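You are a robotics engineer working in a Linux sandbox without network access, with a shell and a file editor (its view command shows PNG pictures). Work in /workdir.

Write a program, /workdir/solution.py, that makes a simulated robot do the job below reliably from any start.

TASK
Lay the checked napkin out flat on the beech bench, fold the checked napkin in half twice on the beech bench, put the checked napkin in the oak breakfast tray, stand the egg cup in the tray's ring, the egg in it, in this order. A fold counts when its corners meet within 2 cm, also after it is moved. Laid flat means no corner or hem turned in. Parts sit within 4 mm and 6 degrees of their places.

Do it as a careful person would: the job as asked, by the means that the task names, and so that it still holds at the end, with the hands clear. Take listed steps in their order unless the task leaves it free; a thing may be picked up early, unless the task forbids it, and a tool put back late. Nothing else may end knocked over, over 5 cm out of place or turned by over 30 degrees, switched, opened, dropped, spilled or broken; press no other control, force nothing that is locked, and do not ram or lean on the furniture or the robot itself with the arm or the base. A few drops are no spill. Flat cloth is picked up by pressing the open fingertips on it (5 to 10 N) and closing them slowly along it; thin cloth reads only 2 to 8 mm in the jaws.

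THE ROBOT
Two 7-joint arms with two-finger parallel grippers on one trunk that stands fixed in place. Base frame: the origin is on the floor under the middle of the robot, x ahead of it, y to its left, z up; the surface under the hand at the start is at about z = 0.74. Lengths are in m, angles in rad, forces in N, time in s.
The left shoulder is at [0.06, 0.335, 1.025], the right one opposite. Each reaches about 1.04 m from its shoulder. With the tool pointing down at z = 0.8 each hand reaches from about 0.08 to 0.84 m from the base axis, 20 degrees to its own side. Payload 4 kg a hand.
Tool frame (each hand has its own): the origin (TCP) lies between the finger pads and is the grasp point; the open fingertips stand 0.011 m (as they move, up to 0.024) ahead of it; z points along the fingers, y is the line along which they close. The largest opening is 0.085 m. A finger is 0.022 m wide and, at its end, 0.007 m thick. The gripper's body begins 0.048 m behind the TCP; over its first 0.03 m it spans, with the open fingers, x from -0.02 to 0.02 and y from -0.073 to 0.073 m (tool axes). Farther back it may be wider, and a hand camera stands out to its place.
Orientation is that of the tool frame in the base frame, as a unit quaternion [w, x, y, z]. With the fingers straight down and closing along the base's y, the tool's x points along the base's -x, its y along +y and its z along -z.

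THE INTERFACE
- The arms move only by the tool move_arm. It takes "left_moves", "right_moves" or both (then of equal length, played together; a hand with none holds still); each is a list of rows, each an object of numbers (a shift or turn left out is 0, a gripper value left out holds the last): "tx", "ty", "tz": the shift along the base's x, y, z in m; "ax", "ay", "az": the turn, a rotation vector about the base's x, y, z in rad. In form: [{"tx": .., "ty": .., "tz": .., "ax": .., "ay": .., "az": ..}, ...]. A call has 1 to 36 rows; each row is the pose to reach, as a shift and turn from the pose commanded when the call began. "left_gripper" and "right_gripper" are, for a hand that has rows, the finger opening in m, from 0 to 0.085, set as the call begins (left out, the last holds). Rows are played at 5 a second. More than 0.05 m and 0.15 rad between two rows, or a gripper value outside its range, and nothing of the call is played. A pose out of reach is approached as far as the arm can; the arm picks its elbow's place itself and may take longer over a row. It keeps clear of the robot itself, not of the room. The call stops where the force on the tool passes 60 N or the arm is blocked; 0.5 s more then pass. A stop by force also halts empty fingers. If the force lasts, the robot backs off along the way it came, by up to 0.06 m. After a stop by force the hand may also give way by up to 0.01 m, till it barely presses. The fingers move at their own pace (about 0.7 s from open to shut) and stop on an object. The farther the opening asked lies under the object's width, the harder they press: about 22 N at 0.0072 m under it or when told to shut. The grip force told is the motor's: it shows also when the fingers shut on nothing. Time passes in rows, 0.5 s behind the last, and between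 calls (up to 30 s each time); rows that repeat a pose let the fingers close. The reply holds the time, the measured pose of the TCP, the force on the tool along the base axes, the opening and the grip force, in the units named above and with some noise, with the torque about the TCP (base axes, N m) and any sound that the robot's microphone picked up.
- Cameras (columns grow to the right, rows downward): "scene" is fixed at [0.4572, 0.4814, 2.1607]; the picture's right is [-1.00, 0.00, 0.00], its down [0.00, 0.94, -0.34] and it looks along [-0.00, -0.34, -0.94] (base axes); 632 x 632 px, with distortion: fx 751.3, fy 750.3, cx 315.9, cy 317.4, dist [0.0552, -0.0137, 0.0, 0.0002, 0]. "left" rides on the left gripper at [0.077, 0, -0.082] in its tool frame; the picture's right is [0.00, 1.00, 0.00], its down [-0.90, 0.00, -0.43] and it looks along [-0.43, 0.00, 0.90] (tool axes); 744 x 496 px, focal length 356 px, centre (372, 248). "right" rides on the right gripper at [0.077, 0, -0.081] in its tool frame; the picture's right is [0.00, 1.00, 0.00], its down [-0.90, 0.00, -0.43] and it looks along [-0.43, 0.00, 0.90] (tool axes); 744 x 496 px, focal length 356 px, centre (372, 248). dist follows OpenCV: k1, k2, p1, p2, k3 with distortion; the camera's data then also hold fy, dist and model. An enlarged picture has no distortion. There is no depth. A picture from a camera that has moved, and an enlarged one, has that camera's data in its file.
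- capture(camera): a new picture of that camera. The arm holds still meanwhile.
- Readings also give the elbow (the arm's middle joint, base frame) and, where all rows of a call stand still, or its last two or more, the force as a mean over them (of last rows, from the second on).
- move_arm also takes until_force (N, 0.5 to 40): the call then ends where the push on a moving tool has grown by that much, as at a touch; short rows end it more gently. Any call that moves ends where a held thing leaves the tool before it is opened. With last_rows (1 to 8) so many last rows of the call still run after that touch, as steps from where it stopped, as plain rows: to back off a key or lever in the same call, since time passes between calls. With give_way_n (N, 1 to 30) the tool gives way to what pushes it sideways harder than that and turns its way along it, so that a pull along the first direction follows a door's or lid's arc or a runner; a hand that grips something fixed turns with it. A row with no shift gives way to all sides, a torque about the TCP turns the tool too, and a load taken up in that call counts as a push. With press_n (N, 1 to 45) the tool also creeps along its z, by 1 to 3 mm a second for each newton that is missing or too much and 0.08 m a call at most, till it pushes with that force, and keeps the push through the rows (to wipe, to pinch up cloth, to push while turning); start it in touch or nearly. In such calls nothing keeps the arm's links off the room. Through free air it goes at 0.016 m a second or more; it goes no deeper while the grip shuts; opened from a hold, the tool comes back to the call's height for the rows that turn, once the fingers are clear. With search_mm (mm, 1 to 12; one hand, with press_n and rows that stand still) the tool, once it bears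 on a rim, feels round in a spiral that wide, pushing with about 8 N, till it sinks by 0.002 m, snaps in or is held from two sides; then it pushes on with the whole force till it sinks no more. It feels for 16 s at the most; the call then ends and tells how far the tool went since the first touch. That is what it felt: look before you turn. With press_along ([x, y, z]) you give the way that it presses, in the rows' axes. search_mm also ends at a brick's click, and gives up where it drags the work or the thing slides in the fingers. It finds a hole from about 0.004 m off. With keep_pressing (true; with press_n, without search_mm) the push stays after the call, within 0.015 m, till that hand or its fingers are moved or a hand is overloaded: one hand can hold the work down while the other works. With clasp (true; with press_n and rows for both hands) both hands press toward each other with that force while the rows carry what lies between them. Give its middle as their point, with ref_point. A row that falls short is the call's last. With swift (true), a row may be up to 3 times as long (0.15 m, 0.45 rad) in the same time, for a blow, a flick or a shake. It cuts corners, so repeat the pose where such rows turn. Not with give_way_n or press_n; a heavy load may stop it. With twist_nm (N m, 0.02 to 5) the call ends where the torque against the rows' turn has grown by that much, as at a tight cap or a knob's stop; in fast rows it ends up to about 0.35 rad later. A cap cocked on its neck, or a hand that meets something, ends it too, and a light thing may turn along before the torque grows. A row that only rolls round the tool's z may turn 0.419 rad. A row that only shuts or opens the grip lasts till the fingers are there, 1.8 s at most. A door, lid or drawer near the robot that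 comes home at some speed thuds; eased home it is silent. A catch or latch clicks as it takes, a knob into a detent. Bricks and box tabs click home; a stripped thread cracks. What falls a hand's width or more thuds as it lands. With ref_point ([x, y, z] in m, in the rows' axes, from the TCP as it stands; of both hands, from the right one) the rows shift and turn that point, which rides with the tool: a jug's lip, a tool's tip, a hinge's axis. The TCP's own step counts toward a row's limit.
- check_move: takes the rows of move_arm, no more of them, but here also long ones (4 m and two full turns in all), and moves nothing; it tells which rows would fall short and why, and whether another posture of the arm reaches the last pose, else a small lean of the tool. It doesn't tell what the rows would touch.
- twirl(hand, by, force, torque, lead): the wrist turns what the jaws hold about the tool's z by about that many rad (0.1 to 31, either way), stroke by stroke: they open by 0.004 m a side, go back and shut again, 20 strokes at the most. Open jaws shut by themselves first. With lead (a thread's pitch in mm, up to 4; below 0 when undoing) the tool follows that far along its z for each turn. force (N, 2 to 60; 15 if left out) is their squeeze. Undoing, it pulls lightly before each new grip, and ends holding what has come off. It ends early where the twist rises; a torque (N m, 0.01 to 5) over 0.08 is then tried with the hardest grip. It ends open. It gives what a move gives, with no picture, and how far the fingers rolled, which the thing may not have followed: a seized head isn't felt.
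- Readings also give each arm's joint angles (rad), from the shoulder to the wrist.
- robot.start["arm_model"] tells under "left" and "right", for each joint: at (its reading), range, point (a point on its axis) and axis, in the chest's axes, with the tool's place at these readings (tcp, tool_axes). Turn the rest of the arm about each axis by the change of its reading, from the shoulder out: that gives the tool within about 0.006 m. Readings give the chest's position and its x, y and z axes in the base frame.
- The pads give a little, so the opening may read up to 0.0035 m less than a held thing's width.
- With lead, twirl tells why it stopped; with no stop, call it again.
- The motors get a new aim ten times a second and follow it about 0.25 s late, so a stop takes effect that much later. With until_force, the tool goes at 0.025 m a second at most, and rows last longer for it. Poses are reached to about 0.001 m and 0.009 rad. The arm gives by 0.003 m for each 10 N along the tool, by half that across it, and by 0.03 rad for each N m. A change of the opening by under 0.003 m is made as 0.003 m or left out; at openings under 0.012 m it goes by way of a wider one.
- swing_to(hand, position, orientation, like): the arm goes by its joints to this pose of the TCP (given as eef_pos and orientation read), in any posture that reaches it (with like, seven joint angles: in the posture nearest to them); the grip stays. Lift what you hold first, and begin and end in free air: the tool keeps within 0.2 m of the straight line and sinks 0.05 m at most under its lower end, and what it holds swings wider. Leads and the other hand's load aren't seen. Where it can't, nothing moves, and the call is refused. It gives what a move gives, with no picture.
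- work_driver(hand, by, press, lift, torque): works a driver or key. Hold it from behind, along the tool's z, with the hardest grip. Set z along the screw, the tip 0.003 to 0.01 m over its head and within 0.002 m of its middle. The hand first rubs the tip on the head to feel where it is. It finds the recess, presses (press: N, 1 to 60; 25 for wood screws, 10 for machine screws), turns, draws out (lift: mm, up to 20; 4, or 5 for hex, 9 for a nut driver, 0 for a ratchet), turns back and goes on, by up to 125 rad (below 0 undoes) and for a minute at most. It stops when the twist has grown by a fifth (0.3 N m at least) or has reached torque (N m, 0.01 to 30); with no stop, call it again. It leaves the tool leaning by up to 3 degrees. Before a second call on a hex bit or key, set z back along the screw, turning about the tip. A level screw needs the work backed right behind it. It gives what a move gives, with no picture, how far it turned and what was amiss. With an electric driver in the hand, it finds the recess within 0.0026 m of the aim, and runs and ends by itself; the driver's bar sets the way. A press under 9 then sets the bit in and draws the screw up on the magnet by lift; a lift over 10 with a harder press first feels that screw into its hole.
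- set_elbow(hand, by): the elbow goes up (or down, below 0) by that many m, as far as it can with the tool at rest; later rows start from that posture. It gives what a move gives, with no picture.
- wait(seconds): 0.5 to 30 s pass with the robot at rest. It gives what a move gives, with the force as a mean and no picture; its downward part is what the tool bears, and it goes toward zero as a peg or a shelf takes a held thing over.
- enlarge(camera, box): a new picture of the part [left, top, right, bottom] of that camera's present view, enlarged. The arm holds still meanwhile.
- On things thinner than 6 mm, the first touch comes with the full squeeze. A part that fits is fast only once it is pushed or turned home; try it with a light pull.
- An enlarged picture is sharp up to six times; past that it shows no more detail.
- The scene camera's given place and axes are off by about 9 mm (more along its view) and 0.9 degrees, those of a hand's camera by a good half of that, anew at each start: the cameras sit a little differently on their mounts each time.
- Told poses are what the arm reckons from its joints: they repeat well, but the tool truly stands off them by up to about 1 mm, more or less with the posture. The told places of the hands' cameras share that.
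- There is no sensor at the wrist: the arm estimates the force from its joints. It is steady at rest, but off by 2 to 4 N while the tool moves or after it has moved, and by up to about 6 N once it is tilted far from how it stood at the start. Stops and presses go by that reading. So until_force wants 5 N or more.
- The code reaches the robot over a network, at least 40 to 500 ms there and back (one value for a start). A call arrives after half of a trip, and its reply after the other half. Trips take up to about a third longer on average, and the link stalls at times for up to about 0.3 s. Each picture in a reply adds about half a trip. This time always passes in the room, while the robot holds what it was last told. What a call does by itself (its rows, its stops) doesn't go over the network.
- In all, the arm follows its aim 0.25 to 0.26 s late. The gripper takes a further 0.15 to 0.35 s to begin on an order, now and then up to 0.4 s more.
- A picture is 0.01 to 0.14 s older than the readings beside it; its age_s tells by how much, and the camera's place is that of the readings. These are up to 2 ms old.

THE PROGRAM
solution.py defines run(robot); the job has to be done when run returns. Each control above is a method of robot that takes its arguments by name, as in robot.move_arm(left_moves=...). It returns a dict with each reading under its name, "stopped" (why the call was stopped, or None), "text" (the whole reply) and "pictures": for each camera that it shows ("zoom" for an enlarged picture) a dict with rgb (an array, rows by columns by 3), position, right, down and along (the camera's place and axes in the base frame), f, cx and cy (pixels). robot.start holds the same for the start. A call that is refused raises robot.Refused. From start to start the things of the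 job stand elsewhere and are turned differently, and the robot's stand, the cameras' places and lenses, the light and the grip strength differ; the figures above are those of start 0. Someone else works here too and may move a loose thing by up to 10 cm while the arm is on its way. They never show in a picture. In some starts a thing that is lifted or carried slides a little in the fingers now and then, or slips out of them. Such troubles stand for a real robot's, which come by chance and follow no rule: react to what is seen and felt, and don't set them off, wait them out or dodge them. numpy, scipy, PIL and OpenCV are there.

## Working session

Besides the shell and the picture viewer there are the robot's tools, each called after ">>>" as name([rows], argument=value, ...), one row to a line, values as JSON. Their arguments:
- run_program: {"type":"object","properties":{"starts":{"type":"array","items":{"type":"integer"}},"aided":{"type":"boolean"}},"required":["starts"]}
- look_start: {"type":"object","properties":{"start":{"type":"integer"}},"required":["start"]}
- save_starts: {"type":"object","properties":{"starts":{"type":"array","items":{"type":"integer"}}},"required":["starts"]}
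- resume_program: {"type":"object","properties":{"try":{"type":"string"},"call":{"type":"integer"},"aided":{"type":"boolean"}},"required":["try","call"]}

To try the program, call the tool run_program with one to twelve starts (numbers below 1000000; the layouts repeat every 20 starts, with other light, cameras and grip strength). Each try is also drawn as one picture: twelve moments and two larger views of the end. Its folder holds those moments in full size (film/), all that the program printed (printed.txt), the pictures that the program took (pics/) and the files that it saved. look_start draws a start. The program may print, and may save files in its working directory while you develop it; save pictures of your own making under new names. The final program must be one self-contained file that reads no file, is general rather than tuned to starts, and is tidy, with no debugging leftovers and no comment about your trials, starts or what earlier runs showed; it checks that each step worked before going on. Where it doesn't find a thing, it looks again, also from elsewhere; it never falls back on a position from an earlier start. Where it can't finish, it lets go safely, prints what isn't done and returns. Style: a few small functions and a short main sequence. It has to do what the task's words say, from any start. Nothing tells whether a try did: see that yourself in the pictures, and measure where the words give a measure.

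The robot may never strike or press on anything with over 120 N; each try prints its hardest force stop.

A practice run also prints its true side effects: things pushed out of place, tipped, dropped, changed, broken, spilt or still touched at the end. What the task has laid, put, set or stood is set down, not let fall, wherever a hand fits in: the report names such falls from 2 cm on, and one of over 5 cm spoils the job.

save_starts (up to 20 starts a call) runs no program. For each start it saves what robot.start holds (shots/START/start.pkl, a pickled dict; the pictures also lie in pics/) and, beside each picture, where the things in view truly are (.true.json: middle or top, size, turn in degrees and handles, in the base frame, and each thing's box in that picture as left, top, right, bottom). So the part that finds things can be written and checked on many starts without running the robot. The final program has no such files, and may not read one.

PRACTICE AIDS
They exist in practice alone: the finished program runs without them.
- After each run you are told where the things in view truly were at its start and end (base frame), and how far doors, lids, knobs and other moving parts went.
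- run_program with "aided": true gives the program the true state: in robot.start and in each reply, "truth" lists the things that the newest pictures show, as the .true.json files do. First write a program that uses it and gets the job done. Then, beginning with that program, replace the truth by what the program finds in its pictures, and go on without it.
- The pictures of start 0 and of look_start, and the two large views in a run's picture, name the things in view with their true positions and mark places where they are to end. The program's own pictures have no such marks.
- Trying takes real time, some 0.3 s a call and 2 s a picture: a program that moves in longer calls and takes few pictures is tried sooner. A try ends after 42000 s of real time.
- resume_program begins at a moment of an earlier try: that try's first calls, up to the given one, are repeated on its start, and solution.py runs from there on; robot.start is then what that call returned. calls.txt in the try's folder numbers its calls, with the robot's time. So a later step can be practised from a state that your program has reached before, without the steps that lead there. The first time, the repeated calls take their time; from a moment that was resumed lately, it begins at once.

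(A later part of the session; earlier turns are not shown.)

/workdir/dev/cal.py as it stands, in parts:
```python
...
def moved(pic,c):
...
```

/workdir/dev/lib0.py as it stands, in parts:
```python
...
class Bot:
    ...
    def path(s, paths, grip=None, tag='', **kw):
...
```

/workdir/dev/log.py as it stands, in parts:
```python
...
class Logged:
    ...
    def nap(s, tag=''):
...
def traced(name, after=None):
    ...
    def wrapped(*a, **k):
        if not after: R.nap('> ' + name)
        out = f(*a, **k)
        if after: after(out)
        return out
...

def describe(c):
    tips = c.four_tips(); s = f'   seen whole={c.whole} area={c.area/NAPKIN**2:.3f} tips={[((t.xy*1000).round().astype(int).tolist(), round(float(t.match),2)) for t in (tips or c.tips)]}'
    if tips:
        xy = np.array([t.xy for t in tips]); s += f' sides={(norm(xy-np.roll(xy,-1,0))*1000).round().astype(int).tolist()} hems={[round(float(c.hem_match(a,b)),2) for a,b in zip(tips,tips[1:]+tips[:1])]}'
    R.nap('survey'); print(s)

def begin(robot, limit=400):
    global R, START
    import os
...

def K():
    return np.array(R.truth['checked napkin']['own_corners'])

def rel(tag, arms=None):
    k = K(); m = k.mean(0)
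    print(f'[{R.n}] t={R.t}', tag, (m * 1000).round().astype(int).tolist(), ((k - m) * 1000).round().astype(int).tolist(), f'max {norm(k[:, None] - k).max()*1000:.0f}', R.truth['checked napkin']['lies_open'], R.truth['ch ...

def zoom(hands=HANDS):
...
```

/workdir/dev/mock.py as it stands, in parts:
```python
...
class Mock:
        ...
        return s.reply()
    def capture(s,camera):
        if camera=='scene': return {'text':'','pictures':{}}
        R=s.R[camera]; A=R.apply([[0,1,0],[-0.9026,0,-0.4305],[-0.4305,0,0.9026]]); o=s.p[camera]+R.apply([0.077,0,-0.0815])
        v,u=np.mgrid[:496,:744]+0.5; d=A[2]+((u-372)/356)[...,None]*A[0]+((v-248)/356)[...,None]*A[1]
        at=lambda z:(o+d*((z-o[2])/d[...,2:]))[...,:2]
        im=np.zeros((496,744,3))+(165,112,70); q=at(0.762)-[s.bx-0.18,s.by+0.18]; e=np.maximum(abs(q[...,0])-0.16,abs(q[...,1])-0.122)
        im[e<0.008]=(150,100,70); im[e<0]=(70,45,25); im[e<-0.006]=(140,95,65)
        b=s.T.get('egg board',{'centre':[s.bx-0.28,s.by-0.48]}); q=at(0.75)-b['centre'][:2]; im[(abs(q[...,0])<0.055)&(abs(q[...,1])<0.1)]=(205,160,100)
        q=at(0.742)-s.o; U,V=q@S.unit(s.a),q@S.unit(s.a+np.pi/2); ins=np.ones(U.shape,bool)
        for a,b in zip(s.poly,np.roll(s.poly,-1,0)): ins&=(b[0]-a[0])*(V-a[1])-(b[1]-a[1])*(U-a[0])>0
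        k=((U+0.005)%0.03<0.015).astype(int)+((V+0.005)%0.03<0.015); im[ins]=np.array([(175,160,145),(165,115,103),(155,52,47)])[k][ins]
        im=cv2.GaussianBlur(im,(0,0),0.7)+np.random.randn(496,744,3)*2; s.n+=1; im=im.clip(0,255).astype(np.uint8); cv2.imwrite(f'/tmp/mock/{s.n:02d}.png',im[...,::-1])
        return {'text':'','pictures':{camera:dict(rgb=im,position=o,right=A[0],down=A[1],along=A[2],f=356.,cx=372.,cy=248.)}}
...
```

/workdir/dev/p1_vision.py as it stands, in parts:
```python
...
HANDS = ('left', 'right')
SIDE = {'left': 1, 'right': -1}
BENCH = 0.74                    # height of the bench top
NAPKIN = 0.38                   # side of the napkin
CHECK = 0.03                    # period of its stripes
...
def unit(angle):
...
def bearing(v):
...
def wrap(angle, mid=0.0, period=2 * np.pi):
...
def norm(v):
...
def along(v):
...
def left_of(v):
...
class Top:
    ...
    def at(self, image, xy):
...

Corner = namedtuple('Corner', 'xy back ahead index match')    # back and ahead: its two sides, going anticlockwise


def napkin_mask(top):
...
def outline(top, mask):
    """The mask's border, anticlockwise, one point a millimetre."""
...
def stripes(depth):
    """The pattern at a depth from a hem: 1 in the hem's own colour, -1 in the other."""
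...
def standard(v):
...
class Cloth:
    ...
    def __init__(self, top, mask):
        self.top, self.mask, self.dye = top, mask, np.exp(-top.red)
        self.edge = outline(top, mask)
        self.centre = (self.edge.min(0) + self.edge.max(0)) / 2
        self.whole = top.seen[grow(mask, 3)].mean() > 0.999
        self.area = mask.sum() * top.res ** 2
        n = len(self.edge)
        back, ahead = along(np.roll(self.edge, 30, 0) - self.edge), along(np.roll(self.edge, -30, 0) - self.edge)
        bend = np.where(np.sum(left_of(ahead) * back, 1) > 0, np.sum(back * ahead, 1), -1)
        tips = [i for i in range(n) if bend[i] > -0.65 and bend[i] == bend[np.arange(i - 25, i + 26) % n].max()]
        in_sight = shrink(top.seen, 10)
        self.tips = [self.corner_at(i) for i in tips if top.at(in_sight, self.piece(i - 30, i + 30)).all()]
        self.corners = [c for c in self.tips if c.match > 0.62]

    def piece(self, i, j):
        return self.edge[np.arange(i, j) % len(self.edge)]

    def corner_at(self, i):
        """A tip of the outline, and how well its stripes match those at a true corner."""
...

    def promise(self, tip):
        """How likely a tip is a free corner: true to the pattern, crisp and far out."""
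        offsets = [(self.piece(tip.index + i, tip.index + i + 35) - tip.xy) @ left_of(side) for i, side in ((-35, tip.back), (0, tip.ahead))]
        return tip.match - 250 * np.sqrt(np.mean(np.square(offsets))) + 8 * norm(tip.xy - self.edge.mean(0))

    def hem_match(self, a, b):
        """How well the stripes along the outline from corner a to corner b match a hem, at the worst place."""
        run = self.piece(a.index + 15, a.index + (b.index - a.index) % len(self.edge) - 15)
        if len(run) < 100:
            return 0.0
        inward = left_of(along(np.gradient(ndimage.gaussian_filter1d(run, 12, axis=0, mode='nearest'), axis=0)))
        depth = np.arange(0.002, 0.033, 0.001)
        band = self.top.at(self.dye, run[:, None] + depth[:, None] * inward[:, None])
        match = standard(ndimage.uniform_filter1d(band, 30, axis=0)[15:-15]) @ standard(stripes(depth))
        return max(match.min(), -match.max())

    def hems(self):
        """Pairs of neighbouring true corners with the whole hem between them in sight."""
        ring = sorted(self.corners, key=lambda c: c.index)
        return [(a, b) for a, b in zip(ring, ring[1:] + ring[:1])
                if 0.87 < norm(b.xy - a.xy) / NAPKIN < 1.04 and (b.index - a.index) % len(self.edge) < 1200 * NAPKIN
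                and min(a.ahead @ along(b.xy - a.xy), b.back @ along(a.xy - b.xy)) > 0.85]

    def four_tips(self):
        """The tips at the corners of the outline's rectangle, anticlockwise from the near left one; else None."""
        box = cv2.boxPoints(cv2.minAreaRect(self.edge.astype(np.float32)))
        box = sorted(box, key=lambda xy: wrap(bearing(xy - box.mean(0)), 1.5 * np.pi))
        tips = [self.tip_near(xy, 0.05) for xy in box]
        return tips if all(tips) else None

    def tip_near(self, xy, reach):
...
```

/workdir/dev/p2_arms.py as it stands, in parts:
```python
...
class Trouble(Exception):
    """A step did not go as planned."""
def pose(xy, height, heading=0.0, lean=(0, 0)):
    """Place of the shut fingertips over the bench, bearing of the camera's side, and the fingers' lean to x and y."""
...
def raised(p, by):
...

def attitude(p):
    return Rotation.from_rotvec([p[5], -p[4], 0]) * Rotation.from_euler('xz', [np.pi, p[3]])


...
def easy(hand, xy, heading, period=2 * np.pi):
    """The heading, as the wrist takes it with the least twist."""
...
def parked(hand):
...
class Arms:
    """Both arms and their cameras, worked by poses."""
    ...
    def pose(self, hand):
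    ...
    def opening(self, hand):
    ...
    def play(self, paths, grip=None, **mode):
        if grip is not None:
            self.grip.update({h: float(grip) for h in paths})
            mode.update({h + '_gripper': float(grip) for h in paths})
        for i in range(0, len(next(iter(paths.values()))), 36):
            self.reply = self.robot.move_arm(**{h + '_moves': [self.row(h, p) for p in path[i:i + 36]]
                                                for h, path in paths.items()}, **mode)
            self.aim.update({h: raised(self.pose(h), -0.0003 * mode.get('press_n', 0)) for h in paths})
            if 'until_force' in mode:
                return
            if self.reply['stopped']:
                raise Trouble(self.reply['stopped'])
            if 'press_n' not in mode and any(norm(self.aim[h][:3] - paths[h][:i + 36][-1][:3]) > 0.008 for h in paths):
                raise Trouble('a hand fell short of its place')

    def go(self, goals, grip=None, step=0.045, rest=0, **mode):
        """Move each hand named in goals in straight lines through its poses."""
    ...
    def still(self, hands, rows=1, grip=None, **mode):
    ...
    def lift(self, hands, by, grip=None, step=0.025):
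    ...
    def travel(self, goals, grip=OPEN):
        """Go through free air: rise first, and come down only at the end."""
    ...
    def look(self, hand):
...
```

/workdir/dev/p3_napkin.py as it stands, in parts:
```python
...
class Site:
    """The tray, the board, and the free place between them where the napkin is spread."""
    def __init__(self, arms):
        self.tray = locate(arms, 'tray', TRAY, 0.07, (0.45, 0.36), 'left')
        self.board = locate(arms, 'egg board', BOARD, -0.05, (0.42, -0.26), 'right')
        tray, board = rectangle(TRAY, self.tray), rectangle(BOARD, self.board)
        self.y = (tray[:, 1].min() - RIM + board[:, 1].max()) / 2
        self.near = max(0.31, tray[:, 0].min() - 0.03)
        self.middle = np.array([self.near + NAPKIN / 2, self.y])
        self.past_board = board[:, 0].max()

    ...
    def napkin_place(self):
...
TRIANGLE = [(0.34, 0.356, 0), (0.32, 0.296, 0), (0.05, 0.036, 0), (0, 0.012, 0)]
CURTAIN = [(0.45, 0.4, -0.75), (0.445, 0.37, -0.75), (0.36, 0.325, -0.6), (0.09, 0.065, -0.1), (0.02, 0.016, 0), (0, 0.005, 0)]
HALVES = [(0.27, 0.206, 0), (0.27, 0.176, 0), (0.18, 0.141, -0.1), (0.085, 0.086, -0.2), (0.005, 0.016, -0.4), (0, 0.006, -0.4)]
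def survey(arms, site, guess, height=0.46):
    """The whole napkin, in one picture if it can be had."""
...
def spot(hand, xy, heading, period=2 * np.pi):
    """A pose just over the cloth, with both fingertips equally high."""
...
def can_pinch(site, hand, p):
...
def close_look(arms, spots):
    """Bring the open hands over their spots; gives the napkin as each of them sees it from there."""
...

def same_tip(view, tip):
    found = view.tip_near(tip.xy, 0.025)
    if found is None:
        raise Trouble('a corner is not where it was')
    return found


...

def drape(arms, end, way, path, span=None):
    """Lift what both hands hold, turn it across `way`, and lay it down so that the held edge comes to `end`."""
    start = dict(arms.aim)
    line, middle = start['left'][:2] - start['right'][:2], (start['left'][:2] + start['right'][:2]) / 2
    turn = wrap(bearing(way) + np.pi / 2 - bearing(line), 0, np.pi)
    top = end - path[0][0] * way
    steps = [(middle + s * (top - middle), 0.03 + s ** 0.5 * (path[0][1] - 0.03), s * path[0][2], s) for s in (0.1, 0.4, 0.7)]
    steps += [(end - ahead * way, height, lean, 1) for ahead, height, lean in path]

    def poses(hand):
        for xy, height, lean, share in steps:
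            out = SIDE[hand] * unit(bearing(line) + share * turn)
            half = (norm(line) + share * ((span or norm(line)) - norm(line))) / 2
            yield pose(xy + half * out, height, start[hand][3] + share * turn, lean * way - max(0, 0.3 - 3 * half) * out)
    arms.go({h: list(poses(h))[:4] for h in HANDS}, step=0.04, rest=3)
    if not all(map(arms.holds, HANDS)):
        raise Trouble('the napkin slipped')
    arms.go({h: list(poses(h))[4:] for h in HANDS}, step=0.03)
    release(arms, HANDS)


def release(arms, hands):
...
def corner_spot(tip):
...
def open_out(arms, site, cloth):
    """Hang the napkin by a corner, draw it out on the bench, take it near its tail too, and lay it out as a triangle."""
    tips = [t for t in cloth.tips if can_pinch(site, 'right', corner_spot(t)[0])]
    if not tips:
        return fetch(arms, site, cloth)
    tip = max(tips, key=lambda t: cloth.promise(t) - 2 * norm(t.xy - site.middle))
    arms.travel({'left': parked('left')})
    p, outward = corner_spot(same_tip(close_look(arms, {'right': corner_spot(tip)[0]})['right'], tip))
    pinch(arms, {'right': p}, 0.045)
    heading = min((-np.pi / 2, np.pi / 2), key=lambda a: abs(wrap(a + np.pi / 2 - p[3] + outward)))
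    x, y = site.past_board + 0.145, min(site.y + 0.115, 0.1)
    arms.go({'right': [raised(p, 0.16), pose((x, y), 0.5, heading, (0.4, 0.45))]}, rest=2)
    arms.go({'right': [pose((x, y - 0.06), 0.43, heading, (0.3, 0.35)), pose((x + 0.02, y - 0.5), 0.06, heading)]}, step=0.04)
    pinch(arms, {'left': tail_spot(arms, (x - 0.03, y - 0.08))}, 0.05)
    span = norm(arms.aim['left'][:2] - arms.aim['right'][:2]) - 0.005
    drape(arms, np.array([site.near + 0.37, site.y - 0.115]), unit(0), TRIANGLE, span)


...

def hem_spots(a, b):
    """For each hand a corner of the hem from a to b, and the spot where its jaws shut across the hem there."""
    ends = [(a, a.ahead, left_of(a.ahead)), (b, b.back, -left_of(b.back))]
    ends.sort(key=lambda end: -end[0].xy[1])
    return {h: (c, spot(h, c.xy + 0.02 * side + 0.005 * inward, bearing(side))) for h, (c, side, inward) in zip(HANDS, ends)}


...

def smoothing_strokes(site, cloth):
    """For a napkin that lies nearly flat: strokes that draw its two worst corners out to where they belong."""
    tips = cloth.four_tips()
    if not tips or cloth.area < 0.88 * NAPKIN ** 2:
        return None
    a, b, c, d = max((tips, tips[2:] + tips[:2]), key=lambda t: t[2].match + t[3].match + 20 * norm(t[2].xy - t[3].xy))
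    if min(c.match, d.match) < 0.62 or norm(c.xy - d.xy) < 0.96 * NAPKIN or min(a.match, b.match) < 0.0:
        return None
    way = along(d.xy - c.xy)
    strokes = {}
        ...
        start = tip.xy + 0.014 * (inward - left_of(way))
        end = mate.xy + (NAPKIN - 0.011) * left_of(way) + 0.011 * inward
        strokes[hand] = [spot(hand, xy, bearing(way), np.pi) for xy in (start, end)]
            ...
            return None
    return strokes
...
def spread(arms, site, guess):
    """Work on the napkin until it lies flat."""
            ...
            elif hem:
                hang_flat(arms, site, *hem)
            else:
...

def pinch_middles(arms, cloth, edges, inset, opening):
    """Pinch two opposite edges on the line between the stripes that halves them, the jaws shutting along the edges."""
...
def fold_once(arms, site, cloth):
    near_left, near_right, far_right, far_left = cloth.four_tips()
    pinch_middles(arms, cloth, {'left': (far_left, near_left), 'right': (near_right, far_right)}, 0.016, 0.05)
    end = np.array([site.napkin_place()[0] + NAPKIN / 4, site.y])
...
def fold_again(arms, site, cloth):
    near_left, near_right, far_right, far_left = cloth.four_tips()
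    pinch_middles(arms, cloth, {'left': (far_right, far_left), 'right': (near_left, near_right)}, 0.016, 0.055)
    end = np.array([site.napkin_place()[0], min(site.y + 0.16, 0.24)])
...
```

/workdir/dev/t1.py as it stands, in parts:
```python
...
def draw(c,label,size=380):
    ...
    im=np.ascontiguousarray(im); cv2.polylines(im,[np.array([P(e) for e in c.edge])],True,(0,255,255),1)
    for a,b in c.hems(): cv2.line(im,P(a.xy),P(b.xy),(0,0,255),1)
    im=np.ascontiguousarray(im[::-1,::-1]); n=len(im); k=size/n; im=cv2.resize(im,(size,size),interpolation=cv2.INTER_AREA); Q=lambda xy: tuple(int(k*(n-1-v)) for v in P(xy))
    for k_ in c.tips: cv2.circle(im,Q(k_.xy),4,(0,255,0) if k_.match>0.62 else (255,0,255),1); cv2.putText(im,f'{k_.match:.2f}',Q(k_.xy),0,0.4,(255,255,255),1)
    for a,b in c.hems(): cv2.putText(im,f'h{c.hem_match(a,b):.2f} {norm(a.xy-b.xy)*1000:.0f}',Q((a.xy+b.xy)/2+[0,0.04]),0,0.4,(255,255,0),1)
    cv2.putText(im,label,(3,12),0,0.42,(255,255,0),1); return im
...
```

View /tmp/a.png

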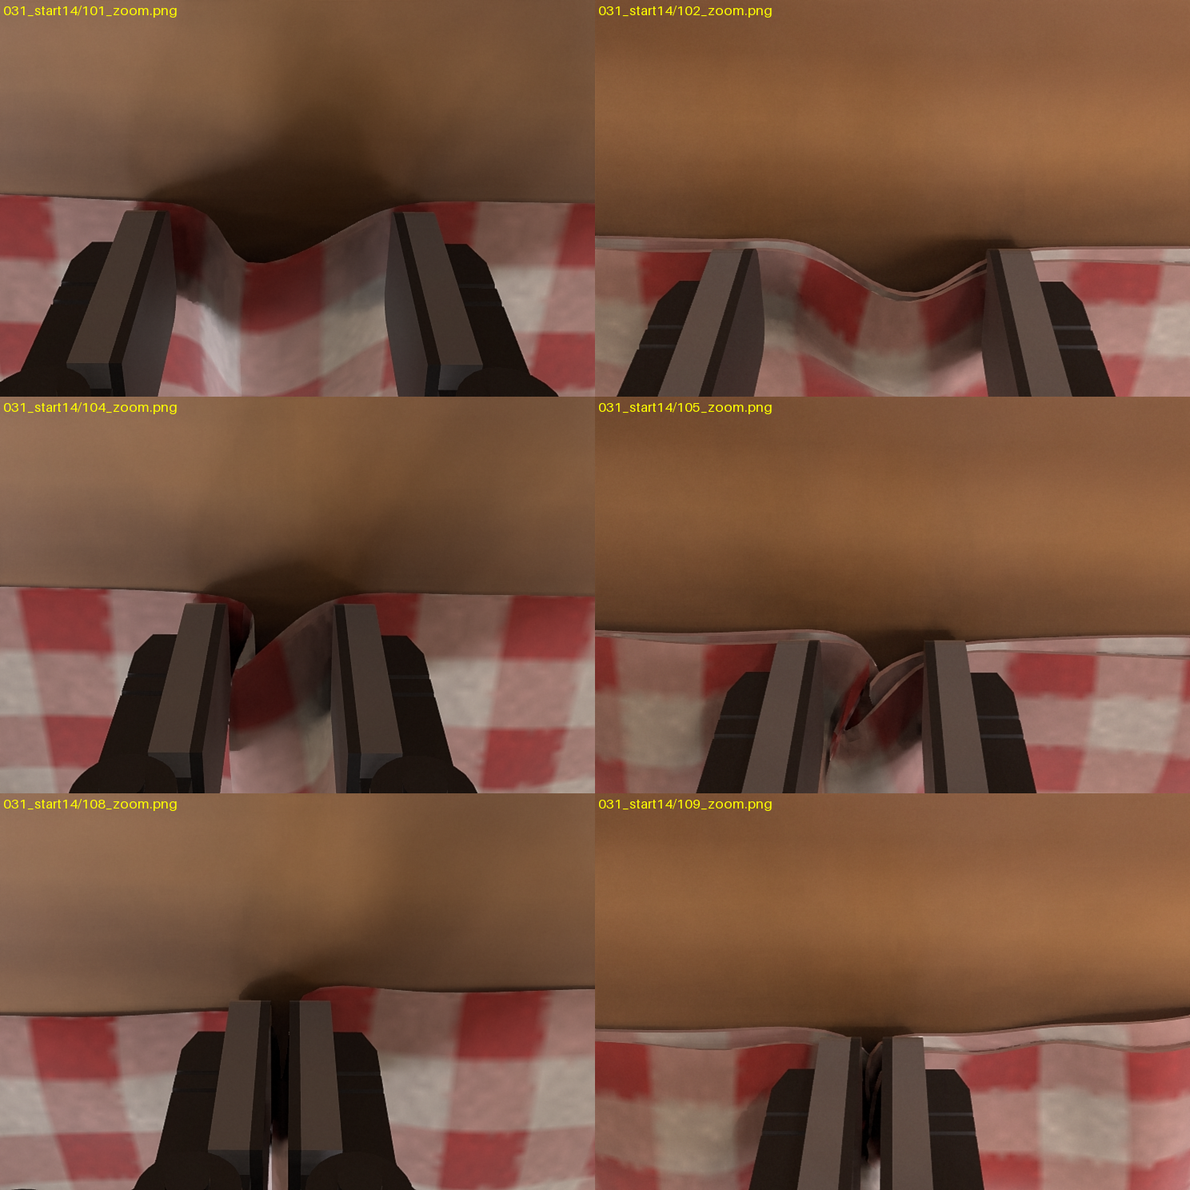

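```bash
cd /workdir; python3 - <<'E'
import re
p='dev/p1_vision.py'; s=open(p).read()
s=s.replace("NAPKIN = 0.38                   # side of the napkin","NAPKIN = 0.374                  # side of the napkin as it lies")
s=s.replace("""Corner = namedtuple('Corner', 'xy back ahead index match')    # back and ahead: its two sides, going anticlockwise
""","""Corner = namedtuple('Corner', 'xy back ahead index match')    # back and ahead: its two sides, going anticlockwise
Hem = namedtuple('Hem', 'ends ways sense clean')              # a stretch from a corner on, its ways run anticlockwise
""")
old=s[s.index("    def promise(self, tip):"):s.index("    def four_tips(self):")]
new='''    def promise(self, tip):
        """How likely a tip is a free corner: true to the pattern, crisp and far out."""
        offsets = [(self.piece(tip.index + i, tip.index + i + 35) - tip.xy) @ left_of(side) for i, side in ((-35, tip.back), (0, tip.ahead))]
        return tip.match - min(0.5, 250 * np.sqrt(np.mean(np.square(offsets)))) + 12 * norm(tip.xy - self.edge.mean(0))

    def hem_match(self, a, b):
        """How well the stripes along the outline from corner a to corner b match a hem, at the worst place."""
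        match = self.hemlike[np.arange(a.index + 30, a.index + (b.index - a.index) % len(self.edge) - 30) % len(self.edge)]
        return max(match.min(), -match.max()) if len(match) > 70 else 0.0

    def hems(self):
        """The long stretches of hem that run straight from a true corner, each ending a little short of what ends it."""
        found = []
        for corner in self.corners:
            for sense, side in ((1, corner.ahead), (-1, corner.back)):
                i = (corner.index + sense * np.arange(30, 345)) % len(self.edge)
                good = (self.hemlike[i] * np.sign(self.hemlike[i[0]]) > 0.3) & (sense * self.way[i] @ side > 0.8)
                last = i[np.argmin(np.r_[good, False]) - 1]
                length, end, way = norm(self.edge[last] - corner.xy), self.edge[last], self.way[last - 15 * (sense > 0)]
                mate = self.tip_near(corner.xy + NAPKIN * along(end - corner.xy), 0.022) if length > 0.3 else None
                if good[0] and 0.22 < length < NAPKIN:
                    found.append(Hem((corner.xy, mate.xy if mate else end + 0.015 * sense * way), (sense * side, way), sense,
                                     corner.match + (mate.match if mate else 0)))
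        return found

'''
s=s.replace(old,new)
s=s.replace("""        self.corners = [c for c in self.tips if c.match > 0.62]
""","""        self.corners = [c for c in self.tips if c.match > 0.62]
        self.way = along(ndimage.gaussian_filter1d(self.edge, 12, axis=0, order=1, mode='wrap'))
        depth = np.arange(0.002, 0.033, 0.001)
        band = top.at(self.dye, self.edge[:, None] + depth[:, None] * left_of(self.way)[:, None])
        self.hemlike = standard(ndimage.uniform_filter1d(band, 30, axis=0, mode='wrap')) @ standard(stripes(depth))
""")
open(p,'w').write(s)
p='dev/t1.py'; s=open(p).read()
s=s.replace("for a,b in c.hems(): cv2.line(im,P(a.xy),P(b.xy),(0,0,255),1)","for h in c.hems(): cv2.line(im,P(h.ends[0]),P(h.ends[1]),(0,0,255),2)")
s=s.replace("for a,b in c.hems(): cv2.putText(im,f'h{c.hem_match(a,b):.2f} {norm(a.xy-b.xy)*1000:.0f}',Q((a.xy+b.xy)/2+[0,0.04]),0,0.4,(255,255,0),1)","for h in c.hems(): cv2.putText(im,f'{norm(h.ends[0]-h.ends[1])*1000:.0f}',Q(0.6*h.ends[0]+0.4*h.ends[1]+[0,0.02]),0,0.4,(255,255,0),1)")
open(p,'w').write(s)
E
N=1,3 SZ=260 python3 dev/sv.py 6 0.36 'survey' $(ls runs | grep '^027')
```

```text
(no output)
```

View /tmp/a.png

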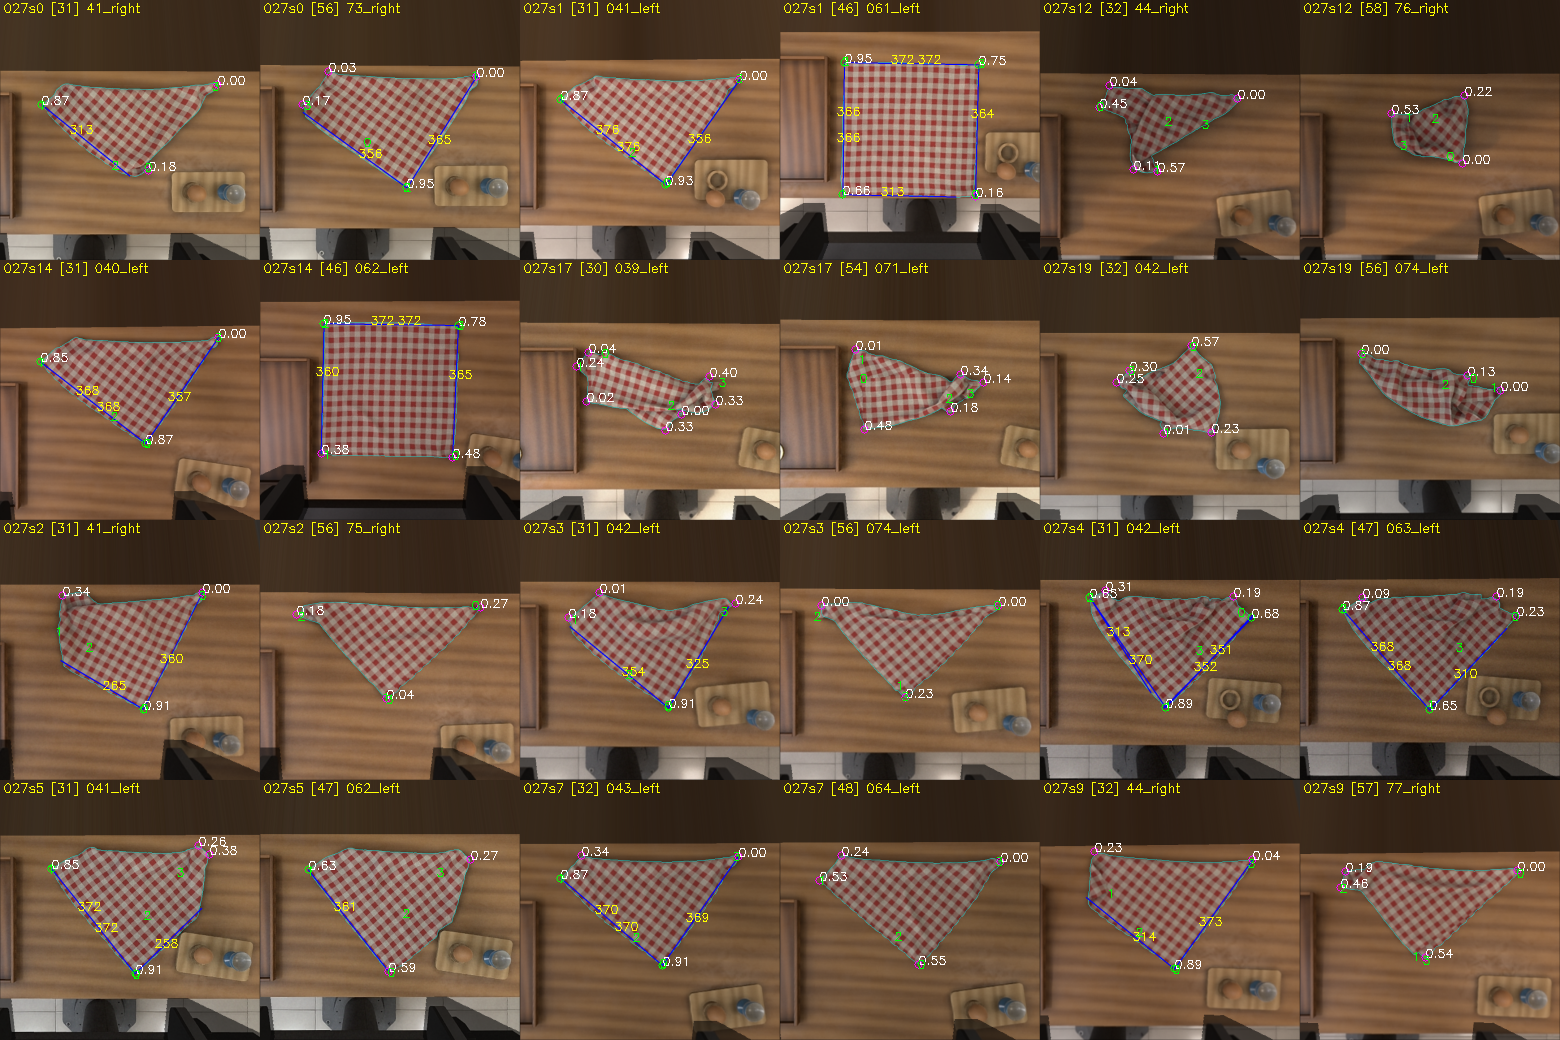

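```bash
cd /workdir; python3 - <<'E'
p='dev/p1_vision.py'; s=open(p).read()
old=s[s.index("    def hems(self):"):s.index("    def four_tips(self):")]
new='''    def hems(self):
        """The long stretches of hem that run straight from a tip."""
        found = []
        for tip in self.tips:
            for sense, side in ((1, tip.ahead), (-1, tip.back)):
                i = (tip.index + sense * np.arange(40, 345)) % len(self.edge)
                match = self.hemlike[i] * np.sign(self.hemlike[i[0]])
                n = np.argmin(np.r_[(match > 0.3) & (sense * self.way[i] @ side > 0.8), False])
                if n < 190 or match[:n].mean() < 0.62:
                    continue
                ways = self.way[i[0]], self.way[i[n - 15]]
                end = self.edge[i[n - 1]] + 0.015 * sense * ways[1]
                mate = self.tip_near(end, 0.03) if n > 280 else None
                found.append(Hem((tip.xy, mate.xy if mate else end), ways, sense, tip.match + (mate.match if mate else 0)))
        return found

'''
s=s.replace(old,new)
s=s.replace("        self.corners = [c for c in self.tips if c.match > 0.62]\n","")
open(p,'w').write(s)

p='dev/p2_arms.py'; s=open(p).read()
s=s.replace("""            if 'press_n' not in mode and any(norm(self.aim[h][:3] - paths[h][:i + 36][-1][:3]) > 0.008 for h in paths):
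                raise Trouble('a hand fell short of its place')
""","""            for hand, path in paths.items():
                goal = path[:i + 36][-1]
                if 'press_n' not in mode and norm(self.aim[hand][:3] - goal[:3]) > 0.012 + 0.25 * (goal[2] - BENCH):
                    raise Trouble('a hand fell short of its place')
""")
open(p,'w').write(s)

p='dev/p3_napkin.py'; s=open(p).read()
s=s.replace("self.near = max(0.31, tray[:, 0].min() - 0.03)","self.near = max(0.32, tray[:, 0].min() - 0.01)")
s=s.replace("CURTAIN = [(0.45, 0.4, -0.75), (0.445, 0.37, -0.75), (0.36, 0.325, -0.6), (0.09, 0.065, -0.1), (0.02, 0.016, 0), (0, 0.005, 0)]",
"CURTAIN = np.array([(0.43, 0.39, -0.75), (0.425, 0.36, -0.75), (0.35, 0.315, -0.6), (0.09, 0.065, -0.1), (0.02, 0.016, 0), (0, 0.005, 0)])")
old=s[s.index("def same_tip(view, tip):"):s.index("def drape(")]
new='''def pinch(arms, spots, opening, toward=None):
    """Press the open fingertips on the cloth, shut them slowly and lift a little.

    With `toward` (a direction for each hand), the finger on that side stays where it is and the other comes to it.
    """
    arms.travel({h: raised(spots[h], 0.03) if h in spots else arms.aim[h] for h in HANDS}, opening, spots)
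    arms.go(spots)
    arms.still(spots, 4, press_n=9)
    for share in (2 / 3, 1 / 3, 0):
        arms.play({h: [moved(arms.aim[h], s * opening * toward[h]) for s in (1 / 12, 1 / 6)] if toward else [arms.aim[h]] for h in spots},
                  share * opening, press_n=9)
    arms.lift(spots, 0.03, 0.0, 0.015)
    if not all(map(arms.holds, spots)):
        raise Trouble('a pinch took no cloth')


'''
new=new.replace("    arms.travel({h: raised(spots[h], 0.03) if h in spots else arms.aim[h] for h in HANDS}, opening, spots)\n","    arms.travel({h: raised(p, 0.03) for h, p in spots.items()}, opening)\n")
s=s.replace(old,new)
s=s.replace("""    arms.go({h: list(poses(h))[4:] for h in HANDS}, step=0.03)
    release(arms, HANDS)
""","""    arms.go({h: list(poses(h))[4:] for h in HANDS}, step=0.03)
    release(arms, HANDS)
""")
s=s.replace("""    tip = max(tips, key=lambda t: cloth.promise(t) - 2 * norm(t.xy - site.middle))
    arms.travel({'left': parked('left')})
    p, outward = corner_spot(same_tip(close_look(arms, {'right': corner_spot(tip)[0]})['right'], tip))
    pinch(arms, {'right': p}, 0.045)
""","""    p, outward = corner_spot(max(tips, key=lambda t: cloth.promise(t) - 6 * norm(t.xy - (site.near, site.y))))
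    arms.travel({'left': parked('left'), 'right': raised(p, 0.11)})
    pinch(arms, {'right': p}, 0.045)
""")
s=s.replace("drape(arms, np.array([site.near + 0.37, site.y - 0.115]), unit(0), TRIANGLE, span)","drape(arms, np.array([site.near + 0.355, site.y - 0.115]), unit(0), TRIANGLE, span)")
old=s[s.index("def hem_spots(a, b):"):s.index("def smoothing_strokes(")]
new='''ALONG = False


def hem_spots(hem):
    """For each hand a spot near one end of the hem, where its jaws shut across the hem."""
    ends = sorted(zip(hem.ends, hem.ways, (hem.sense, -hem.sense)), key=lambda end: -end[0][1])
    if ALONG:
        return {h: spot(h, xy + 0.034 * sense * way + 0.016 * left_of(way), bearing(left_of(way)), np.pi) for h, (xy, way, sense) in zip(HANDS, ends)}
    return {h: spot(h, xy + 0.02 * sense * way + 0.024 * left_of(way), bearing(sense * way)) for h, (xy, way, sense) in zip(HANDS, ends)}


def best_hem(site, cloth):
    def merit(hem):
        line = hem.ends[1] - hem.ends[0]
        return hem.clean + 10 * min(norm(line), 0.36) + 3 * abs(line[1])
    hems = [hem for hem in cloth.hems() if all(can_pinch(site, h, p) for h, p in hem_spots(hem).items())]
    return max(hems, key=merit, default=None)


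def hang_flat(arms, site, hem):
    """Lift the napkin by a hem and lay it down like a curtain, the same face up."""
    spots, line = hem_spots(hem), hem.ends[1] - hem.ends[0]
    span = norm(spots['left'][:2] - spots['right'][:2]) - 0.003
    if ALONG:
        across = along(spots['left'][:2] - spots['right'][:2])
        pinch(arms, spots, 0.04, {h: -SIDE[h] * across for h in HANDS})
        span -= 0.037
    else:
        pinch(arms, spots, 0.04)
    way = np.sign(hem.sense * line[1])
    end = site.middle + (way * (NAPKIN / 2 - 0.015), np.sign(line[1]) * min(0, norm(line) - NAPKIN) / 2)
    drape(arms, end, np.array([way, 0]), CURTAIN * [1, 1, way < 0], span)


'''
s=s.replace(old,new)
s=s.replace("hang_flat(arms, site, *hem)","hang_flat(arms, site, hem)")
s=s.replace("if min(c.match, d.match) < 0.62 or norm(c.xy - d.xy) < 0.96 * NAPKIN or min(a.match, b.match) < 0.0:","if min(c.match, d.match) < 0.62 or norm(c.xy - d.xy) < 0.97 * NAPKIN:")
s=s.replace("end = mate.xy + (NAPKIN - 0.011) * left_of(way) + 0.011 * inward","end = mate.xy + (NAPKIN - 0.009) * left_of(way) + 0.01 * inward")
s=s.replace("cloth.area < 0.88 * NAPKIN ** 2","cloth.area < 0.9 * NAPKIN ** 2")
s=s.replace("""    pinch_middles(arms, cloth, {'left': (far_left, near_left), 'right': (near_right, far_right)}, 0.016, 0.05)""","""    pinch_middles(arms, cloth, {'left': (far_left, near_left), 'right': (near_right, far_right)}, 0.016, GATHER)""")
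s=s.replace("""'right': (near_left, near_right)}, 0.016, 0.055)""","""'right': (near_left, near_right)}, 0.016, GATHER)""")
s=s.replace("def pinch_middles(","GATHER = 0.039\n\n\ndef pinch_middles(")
open(p,'w').write(s)
p='dev/p2_arms.py'; s=open(p).read()
s=s.replace("""def attitude(p):""","""def moved(p, by):
    return p + [by[0], by[1], 0, 0, 0, 0]


def attitude(p):""",1)
open(p,'w').write(s)
E
cat > dev/x4.py <<'E'

def fold_edge(arms, cloth):
    """O and P of the folded square (far-left, near-left), from its outline."""
    box = cv2.boxPoints(cv2.minAreaRect(cloth.edge.astype(np.float32)))
    a, b = sorted(sorted(box, key=lambda v: -v[1])[:2], key=lambda v: -v[0])
    out = -left_of(along(b - a)); e = cloth.edge[(cloth.edge - a) @ out > -0.03]
    s = (e - a) @ along(b - a); e = e[(s > 0.035) & (s < 0.15)]
    way = along(np.array([-1, -np.polyfit(e[:, 0], e[:, 1], 1)[0]])); m = e.mean(0)
    s = (cloth.edge[abs((cloth.edge - m) @ left_of(way) - 0.02) < 0.004] - m) @ way
    return m + s.min() * way, m + s.max() * way

def carry(arms, site, cloth, v):
    O, P = fold_edge(arms, cloth); way = along(P - O); n = left_of(way); bite, o = 0.034, 0.042
    ahead = left_of(unit(site.tray.turn)); end = site.napkin_place() + (NAPKIN / 4 - bite + 0.002) * ahead
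    at = {'left': (O + P) / 2} if v in 'ab' else {'left': O + 0.02 * way, 'right': P - 0.025 * way}
    spots = {h: pose(xy + (bite - o / 2) * n, 0.003, easy(h, xy, bearing(-way) + (np.pi if h == 'right' else 0), np.pi if len(at) == 1 else 2 * np.pi),
                     0.1 * n + (0 if len(at) == 1 else 0.1 * SIDE[h] * way)) for h, xy in at.items()}
    arms.travel({h: raised(spots[h], 0.11) if h in spots else parked(h) for h in HANDS})
    pinch(arms, spots, o, {h: n for h in spots}); arms.look('left'); rel('carry pinched', arms)
    a = dict(arms.aim); mid = np.mean([a[h][:2] for h in spots], 0); turn = wrap(bearing(ahead) - bearing(-n)); H = {'a': 0.06, 'b': 0.1, 'c': 0.05}[v]
    def where(h, xy, z, s):
        off = a[h][:2] - mid
        return pose(xy + norm(off) * unit(bearing(off) + s * turn), z, a[h][3] + s * turn, a[h][4:] - 0.1 * n - (0.3 * ahead * min(1, z / H) if len(at) == 1 else 0))
    arms.go({h: [where(h, mid - 0.015 * n, H, 0.1), where(h, (mid + end) / 2, H, 0.6)] for h in spots}, step=0.02); arms.look('left'); rel('mid', arms)
    arms.go({h: [where(h, end - 0.04 * ahead, H, 1), where(h, end, 0.016, 1)] for h in spots}, step=0.02); arms.look('left'); rel('laid', arms)
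    release(arms, list(spots))

def run(robot):
    global ALONG, GATHER, pinch
    arms = Arms(begin(robot, 380)); site = Site(arms)
    k = [0, 1, 2, 3, 4, 5, 7, 9, 12, 14, 17, 19].index(START % 20)
    ALONG = k % 2 == 1; GATHER = (0.034, 0.039, 0.044)[k // 2 % 3]; v = 'abc'[k % 3]; print('variant', ALONG, GATHER, v)
    try:
        cloth = spread(arms, site, np.array([0.6, site.y - 0.3]))
        plain = pinch
        def told(a, spots, o, *rest):
            K0 = K(); plain(a, spots, o, *rest); zoom(); print('  pinch moved', ((K() - K0)[:, :2] * 1000).round().astype(int).tolist(), [a.opening(h) for h in HANDS])
        pinch = told
        cloth = fold_once(arms, site, cloth)
        cloth = fold_again(arms, site, cloth); rel('FOLD 2')
        pinch = plain
        carry(arms, site, cloth, v)
        survey(arms, site, site.napkin_place(), 0.24); rel('TRAY'); print('goal', site.napkin_place().round(3))
    except (Trouble, SystemError) as e: print('END', e)
E
python3 - <<'E'
p='/workdir/dev/log.py'; s=open(p).read()
s=s.replace("""def describe(c):
    tips = c.four_tips(); s = f'   seen whole={c.whole} area={c.area/NAPKIN**2:.3f} tips={[((t.xy*1000).round().astype(int).tolist(), round(float(t.match),2)) for t in (tips or c.tips)]}'
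    if tips:
        xy = np.array([t.xy for t in tips]); s += f' sides={(norm(xy-np.roll(xy,-1,0))*1000).round().astype(int).tolist()} hems={[round(float(c.hem_match(a,b)),2) for a,b in zip(tips,tips[1:]+tips[:1])]}'
    R.nap('survey'); print(s)
""","""def describe(c):
    tips = c.four_tips(); s = f'seen {c.area/NAPKIN**2:.2f}'
    if tips:
        xy = np.array([t.xy for t in tips]); s += f' {[round(float(t.match)*100) for t in tips]} {(norm(xy-np.roll(xy,-1,0))*1000).round().astype(int).tolist()} {[round(100*float(c.hem_match(a,b))) for a,b in zip(tips,tips[1:]+tips[:1])]}'
    t = R.truth.get('checked napkin')
    if t: k = K(); s += f" | true {t['lies_open']} {(norm(k - np.roll(k, 1, 0)) * 1000).round().astype(int).tolist()} top {t['top_z']}"
    print(f'[{R.n}] t={R.t:.0f}', s.replace(', ', ' '))
""")
s=s.replace("if not after: R.nap('> ' + name)","if not after: print('  >', name)")
s=s.replace("print(f'[{R.n}] t={R.t}', tag, (m * 1000).round().astype(int).tolist(), ((k - m) * 1000).round().astype(int).tolist(),","print(f'[{R.n}]', tag, (m * 1000).round().astype(int).tolist(), str(((k - m) * 1000).round().astype(int).tolist()).replace(', ', ' '),")
open(p,'w').write(s)
E
cat dev/p1_vision.py dev/p2_arms.py dev/p3_napkin.py dev/log.py dev/x4.py > solution.py
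sed -i 's/^def K():/def K():\n    if "checked napkin" not in R.truth: R.truth["checked napkin"] = dict(own_corners=np.zeros((4, 3)), lies_open=0, top_z=0)/' dev/log.py
sed -i 's/^    def capture(s,camera):/    def enlarge(s,**k): return {"text":"","pictures":{}}\n    def capture(s,camera):/' dev/mock.py
cat dev/p1_vision.py dev/p2_arms.py dev/p3_napkin.py dev/log.py dev/x4.py > solution.py
for s in 0 1 2 9; do python3 dev/mock.py $s 2>&1 | tail -32 | cut -c1-150 | grep -v '^\[.*\(mid\|laid\|pinched\)'; done
```

```text
variant False 0.034 a
[6] t=11 seen 0.17 [97 83 11 55] [121 204 168 150] [0 -97 -97 97]
  > open_out
[31] t=65 seen 0.65
  > hang_flat
[44] t=95 seen 0.97 [25 33 97 98] [369 360 380 360] [28 -33 98 99]
  > smooth
[51] t=108 seen 1.03 [97 96 97 98] [379 381 380 381] [96 99 98 99]
  > fold_once
  pinch moved [[0, 0], [0, 0], [0, 0], [0, 0]] [0.002, 0.002]
[69] t=135 seen 0.51 [98 98 52 51] [381 189 380 189] [100 99 57 99] | true 0 [0 0 0 0] top 0
  > fold_again
  pinch moved [[0, 0], [0, 0], [0, 0], [0, 0]] [0.002, 0.002]
[87] t=167 seen 0.26 [42 97 49 44] [190 190 190 190] [99 99 49 46] | true 0 [0 0 0 0] top 0
[87] FOLD 2 [0, 0, 0] [[0 0 0] [0 0 0] [0 0 0] [0 0 0]] max 0 0 0 
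[104] t=190 seen 0.26 [40 97 47 45] [191 190 190 189] [99 100 50 41] | true 0 [0 0 0 0] top 0
[104] TRAY [0, 0, 0] [[0 0 0] [0 0 0] [0 0 0] [0 0 0]] max 0 0 0 
goal [0.544 0.32 ]
real 4
variant True 0.034 b
[6] t=11 seen 0.17 [97 80 11 55] [120 204 168 149] [0 -96 -97 97]
  > open_out
[31] t=65 seen 0.65
  > hang_flat
[44] t=98 seen 0.97 [27 30 97 97] [370 361 380 360] [30 -30 98 99]
  > smooth
[51] t=110 seen 1.03 [97 96 97 98] [379 381 380 381] [96 99 98 99]
  > fold_once
  pinch moved [[0, 0], [0, 0], [0, 0], [0, 0]] [0.002, 0.002]
[69] t=138 seen 0.51 [97 97 43 44] [380 190 380 189] [98 100 46 100] | true 0 [0 0 0 0] top 0
  > fold_again
  pinch moved [[0, 0], [0, 0], [0, 0], [0, 0]] [0.002, 0.002]
[87] t=170 seen 0.26 [43 98 35 38] [190 190 190 190] [99 99 40 44] | true 0 [0 0 0 0] top 0
[87] FOLD 2 [0, 0, 0] [[0 0 0] [0 0 0] [0 0 0] [0 0 0]] max 0 0 0 
[104] t=193 seen 0.26 [40 97 47 45] [190 190 190 190] [99 99 50 41] | true 0 [0 0 0 0] top 0
[104] TRAY [0, 0, 0] [[0 0 0] [0 0 0] [0 0 0] [0 0 0]] max 0 0 0 
goal [0.544 0.42 ]
real 4
variant False 0.039 c
[6] t=11 seen 0.17 [96 80 5 58] [121 204 168 149] [0 -98 -97 98]
  > open_out
[31] t=65 seen 0.65
  > hang_flat
[44] t=95 seen 0.97 [26 32 97 98] [371 361 381 360] [26 -34 99 99]
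  > smooth
[51] t=107 seen 1.03 [97 96 97 97] [379 380 380 381] [97 99 98 99]
  > fold_once
  pinch moved [[0, 0], [0, 0], [0, 0], [0, 0]] [0.002, 0.002]
[69] t=136 seen 0.52 [98 98 38 37] [380 190 380 190] [100 100 36 99] | true 0 [0 0 0 0] top 0
  > fold_again
  pinch moved [[0, 0], [0, 0], [0, 0], [0, 0]] [0.002, 0.002]
[87] t=168 seen 0.26 [41 97 53 43] [190 190 190 190] [97 99 55 45] | true 0 [0 0 0 0] top 0
[87] FOLD 2 [0, 0, 0] [[0 0 0] [0 0 0] [0 0 0] [0 0 0]] max 0 0 0 
[104] t=199 seen 0.26 [41 97 30 33] [190 190 190 190] [99 100 32 42] | true 0 [0 0 0 0] top 0
[104] TRAY [0, 0, 0] [[0 0 0] [0 0 0] [0 0 0] [0 0 0]] max 0 0 0 
goal [0.443 0.37 ]
real 5
variant True 0.034 b
[7] t=23 seen 0.17 [97 81 2 58] [121 204 168 149] [0 -96 -98 96]
  > open_out
[32] t=77 seen 0.65
  > hang_flat
[45] t=107 seen 0.97 [27 34 97 98] [369 361 380 360] [29 -34 99 99]
  > smooth
[52] t=119 seen 1.03 [97 96 97 97] [380 381 380 381] [97 99 98 99]
  > fold_once
  pinch moved [[0, 0], [0, 0], [0, 0], [0, 0]] [0.002, 0.002]
[70] t=147 seen 0.52 [98 98 40 41] [380 191 380 189] [100 99 37 99] | true 0 [0 0 0 0] top 0
  > fold_again
  pinch moved [[0, 0], [0, 0], [0, 0], [0, 0]] [0.002, 0.002]
[88] t=179 seen 0.26 [42 97 49 44] [190 191 190 190] [99 99 53 45] | true 0 [0 0 0 0] top 0
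[88] FOLD 2 [0, 0, 0] [[0 0 0] [0 0 0] [0 0 0] [0 0 0]] max 0 0 0 
[105] t=204 seen 0.26 [40 98 31 34] [190 190 190 190] [99 100 35 43] | true 0 [0 0 0 0] top 0
[105] TRAY [0, 0, 0] [[0 0 0] [0 0 0] [0 0 0] [0 0 0]] max 0 0 0 
goal [0.493 0.27 ]
real 5
```

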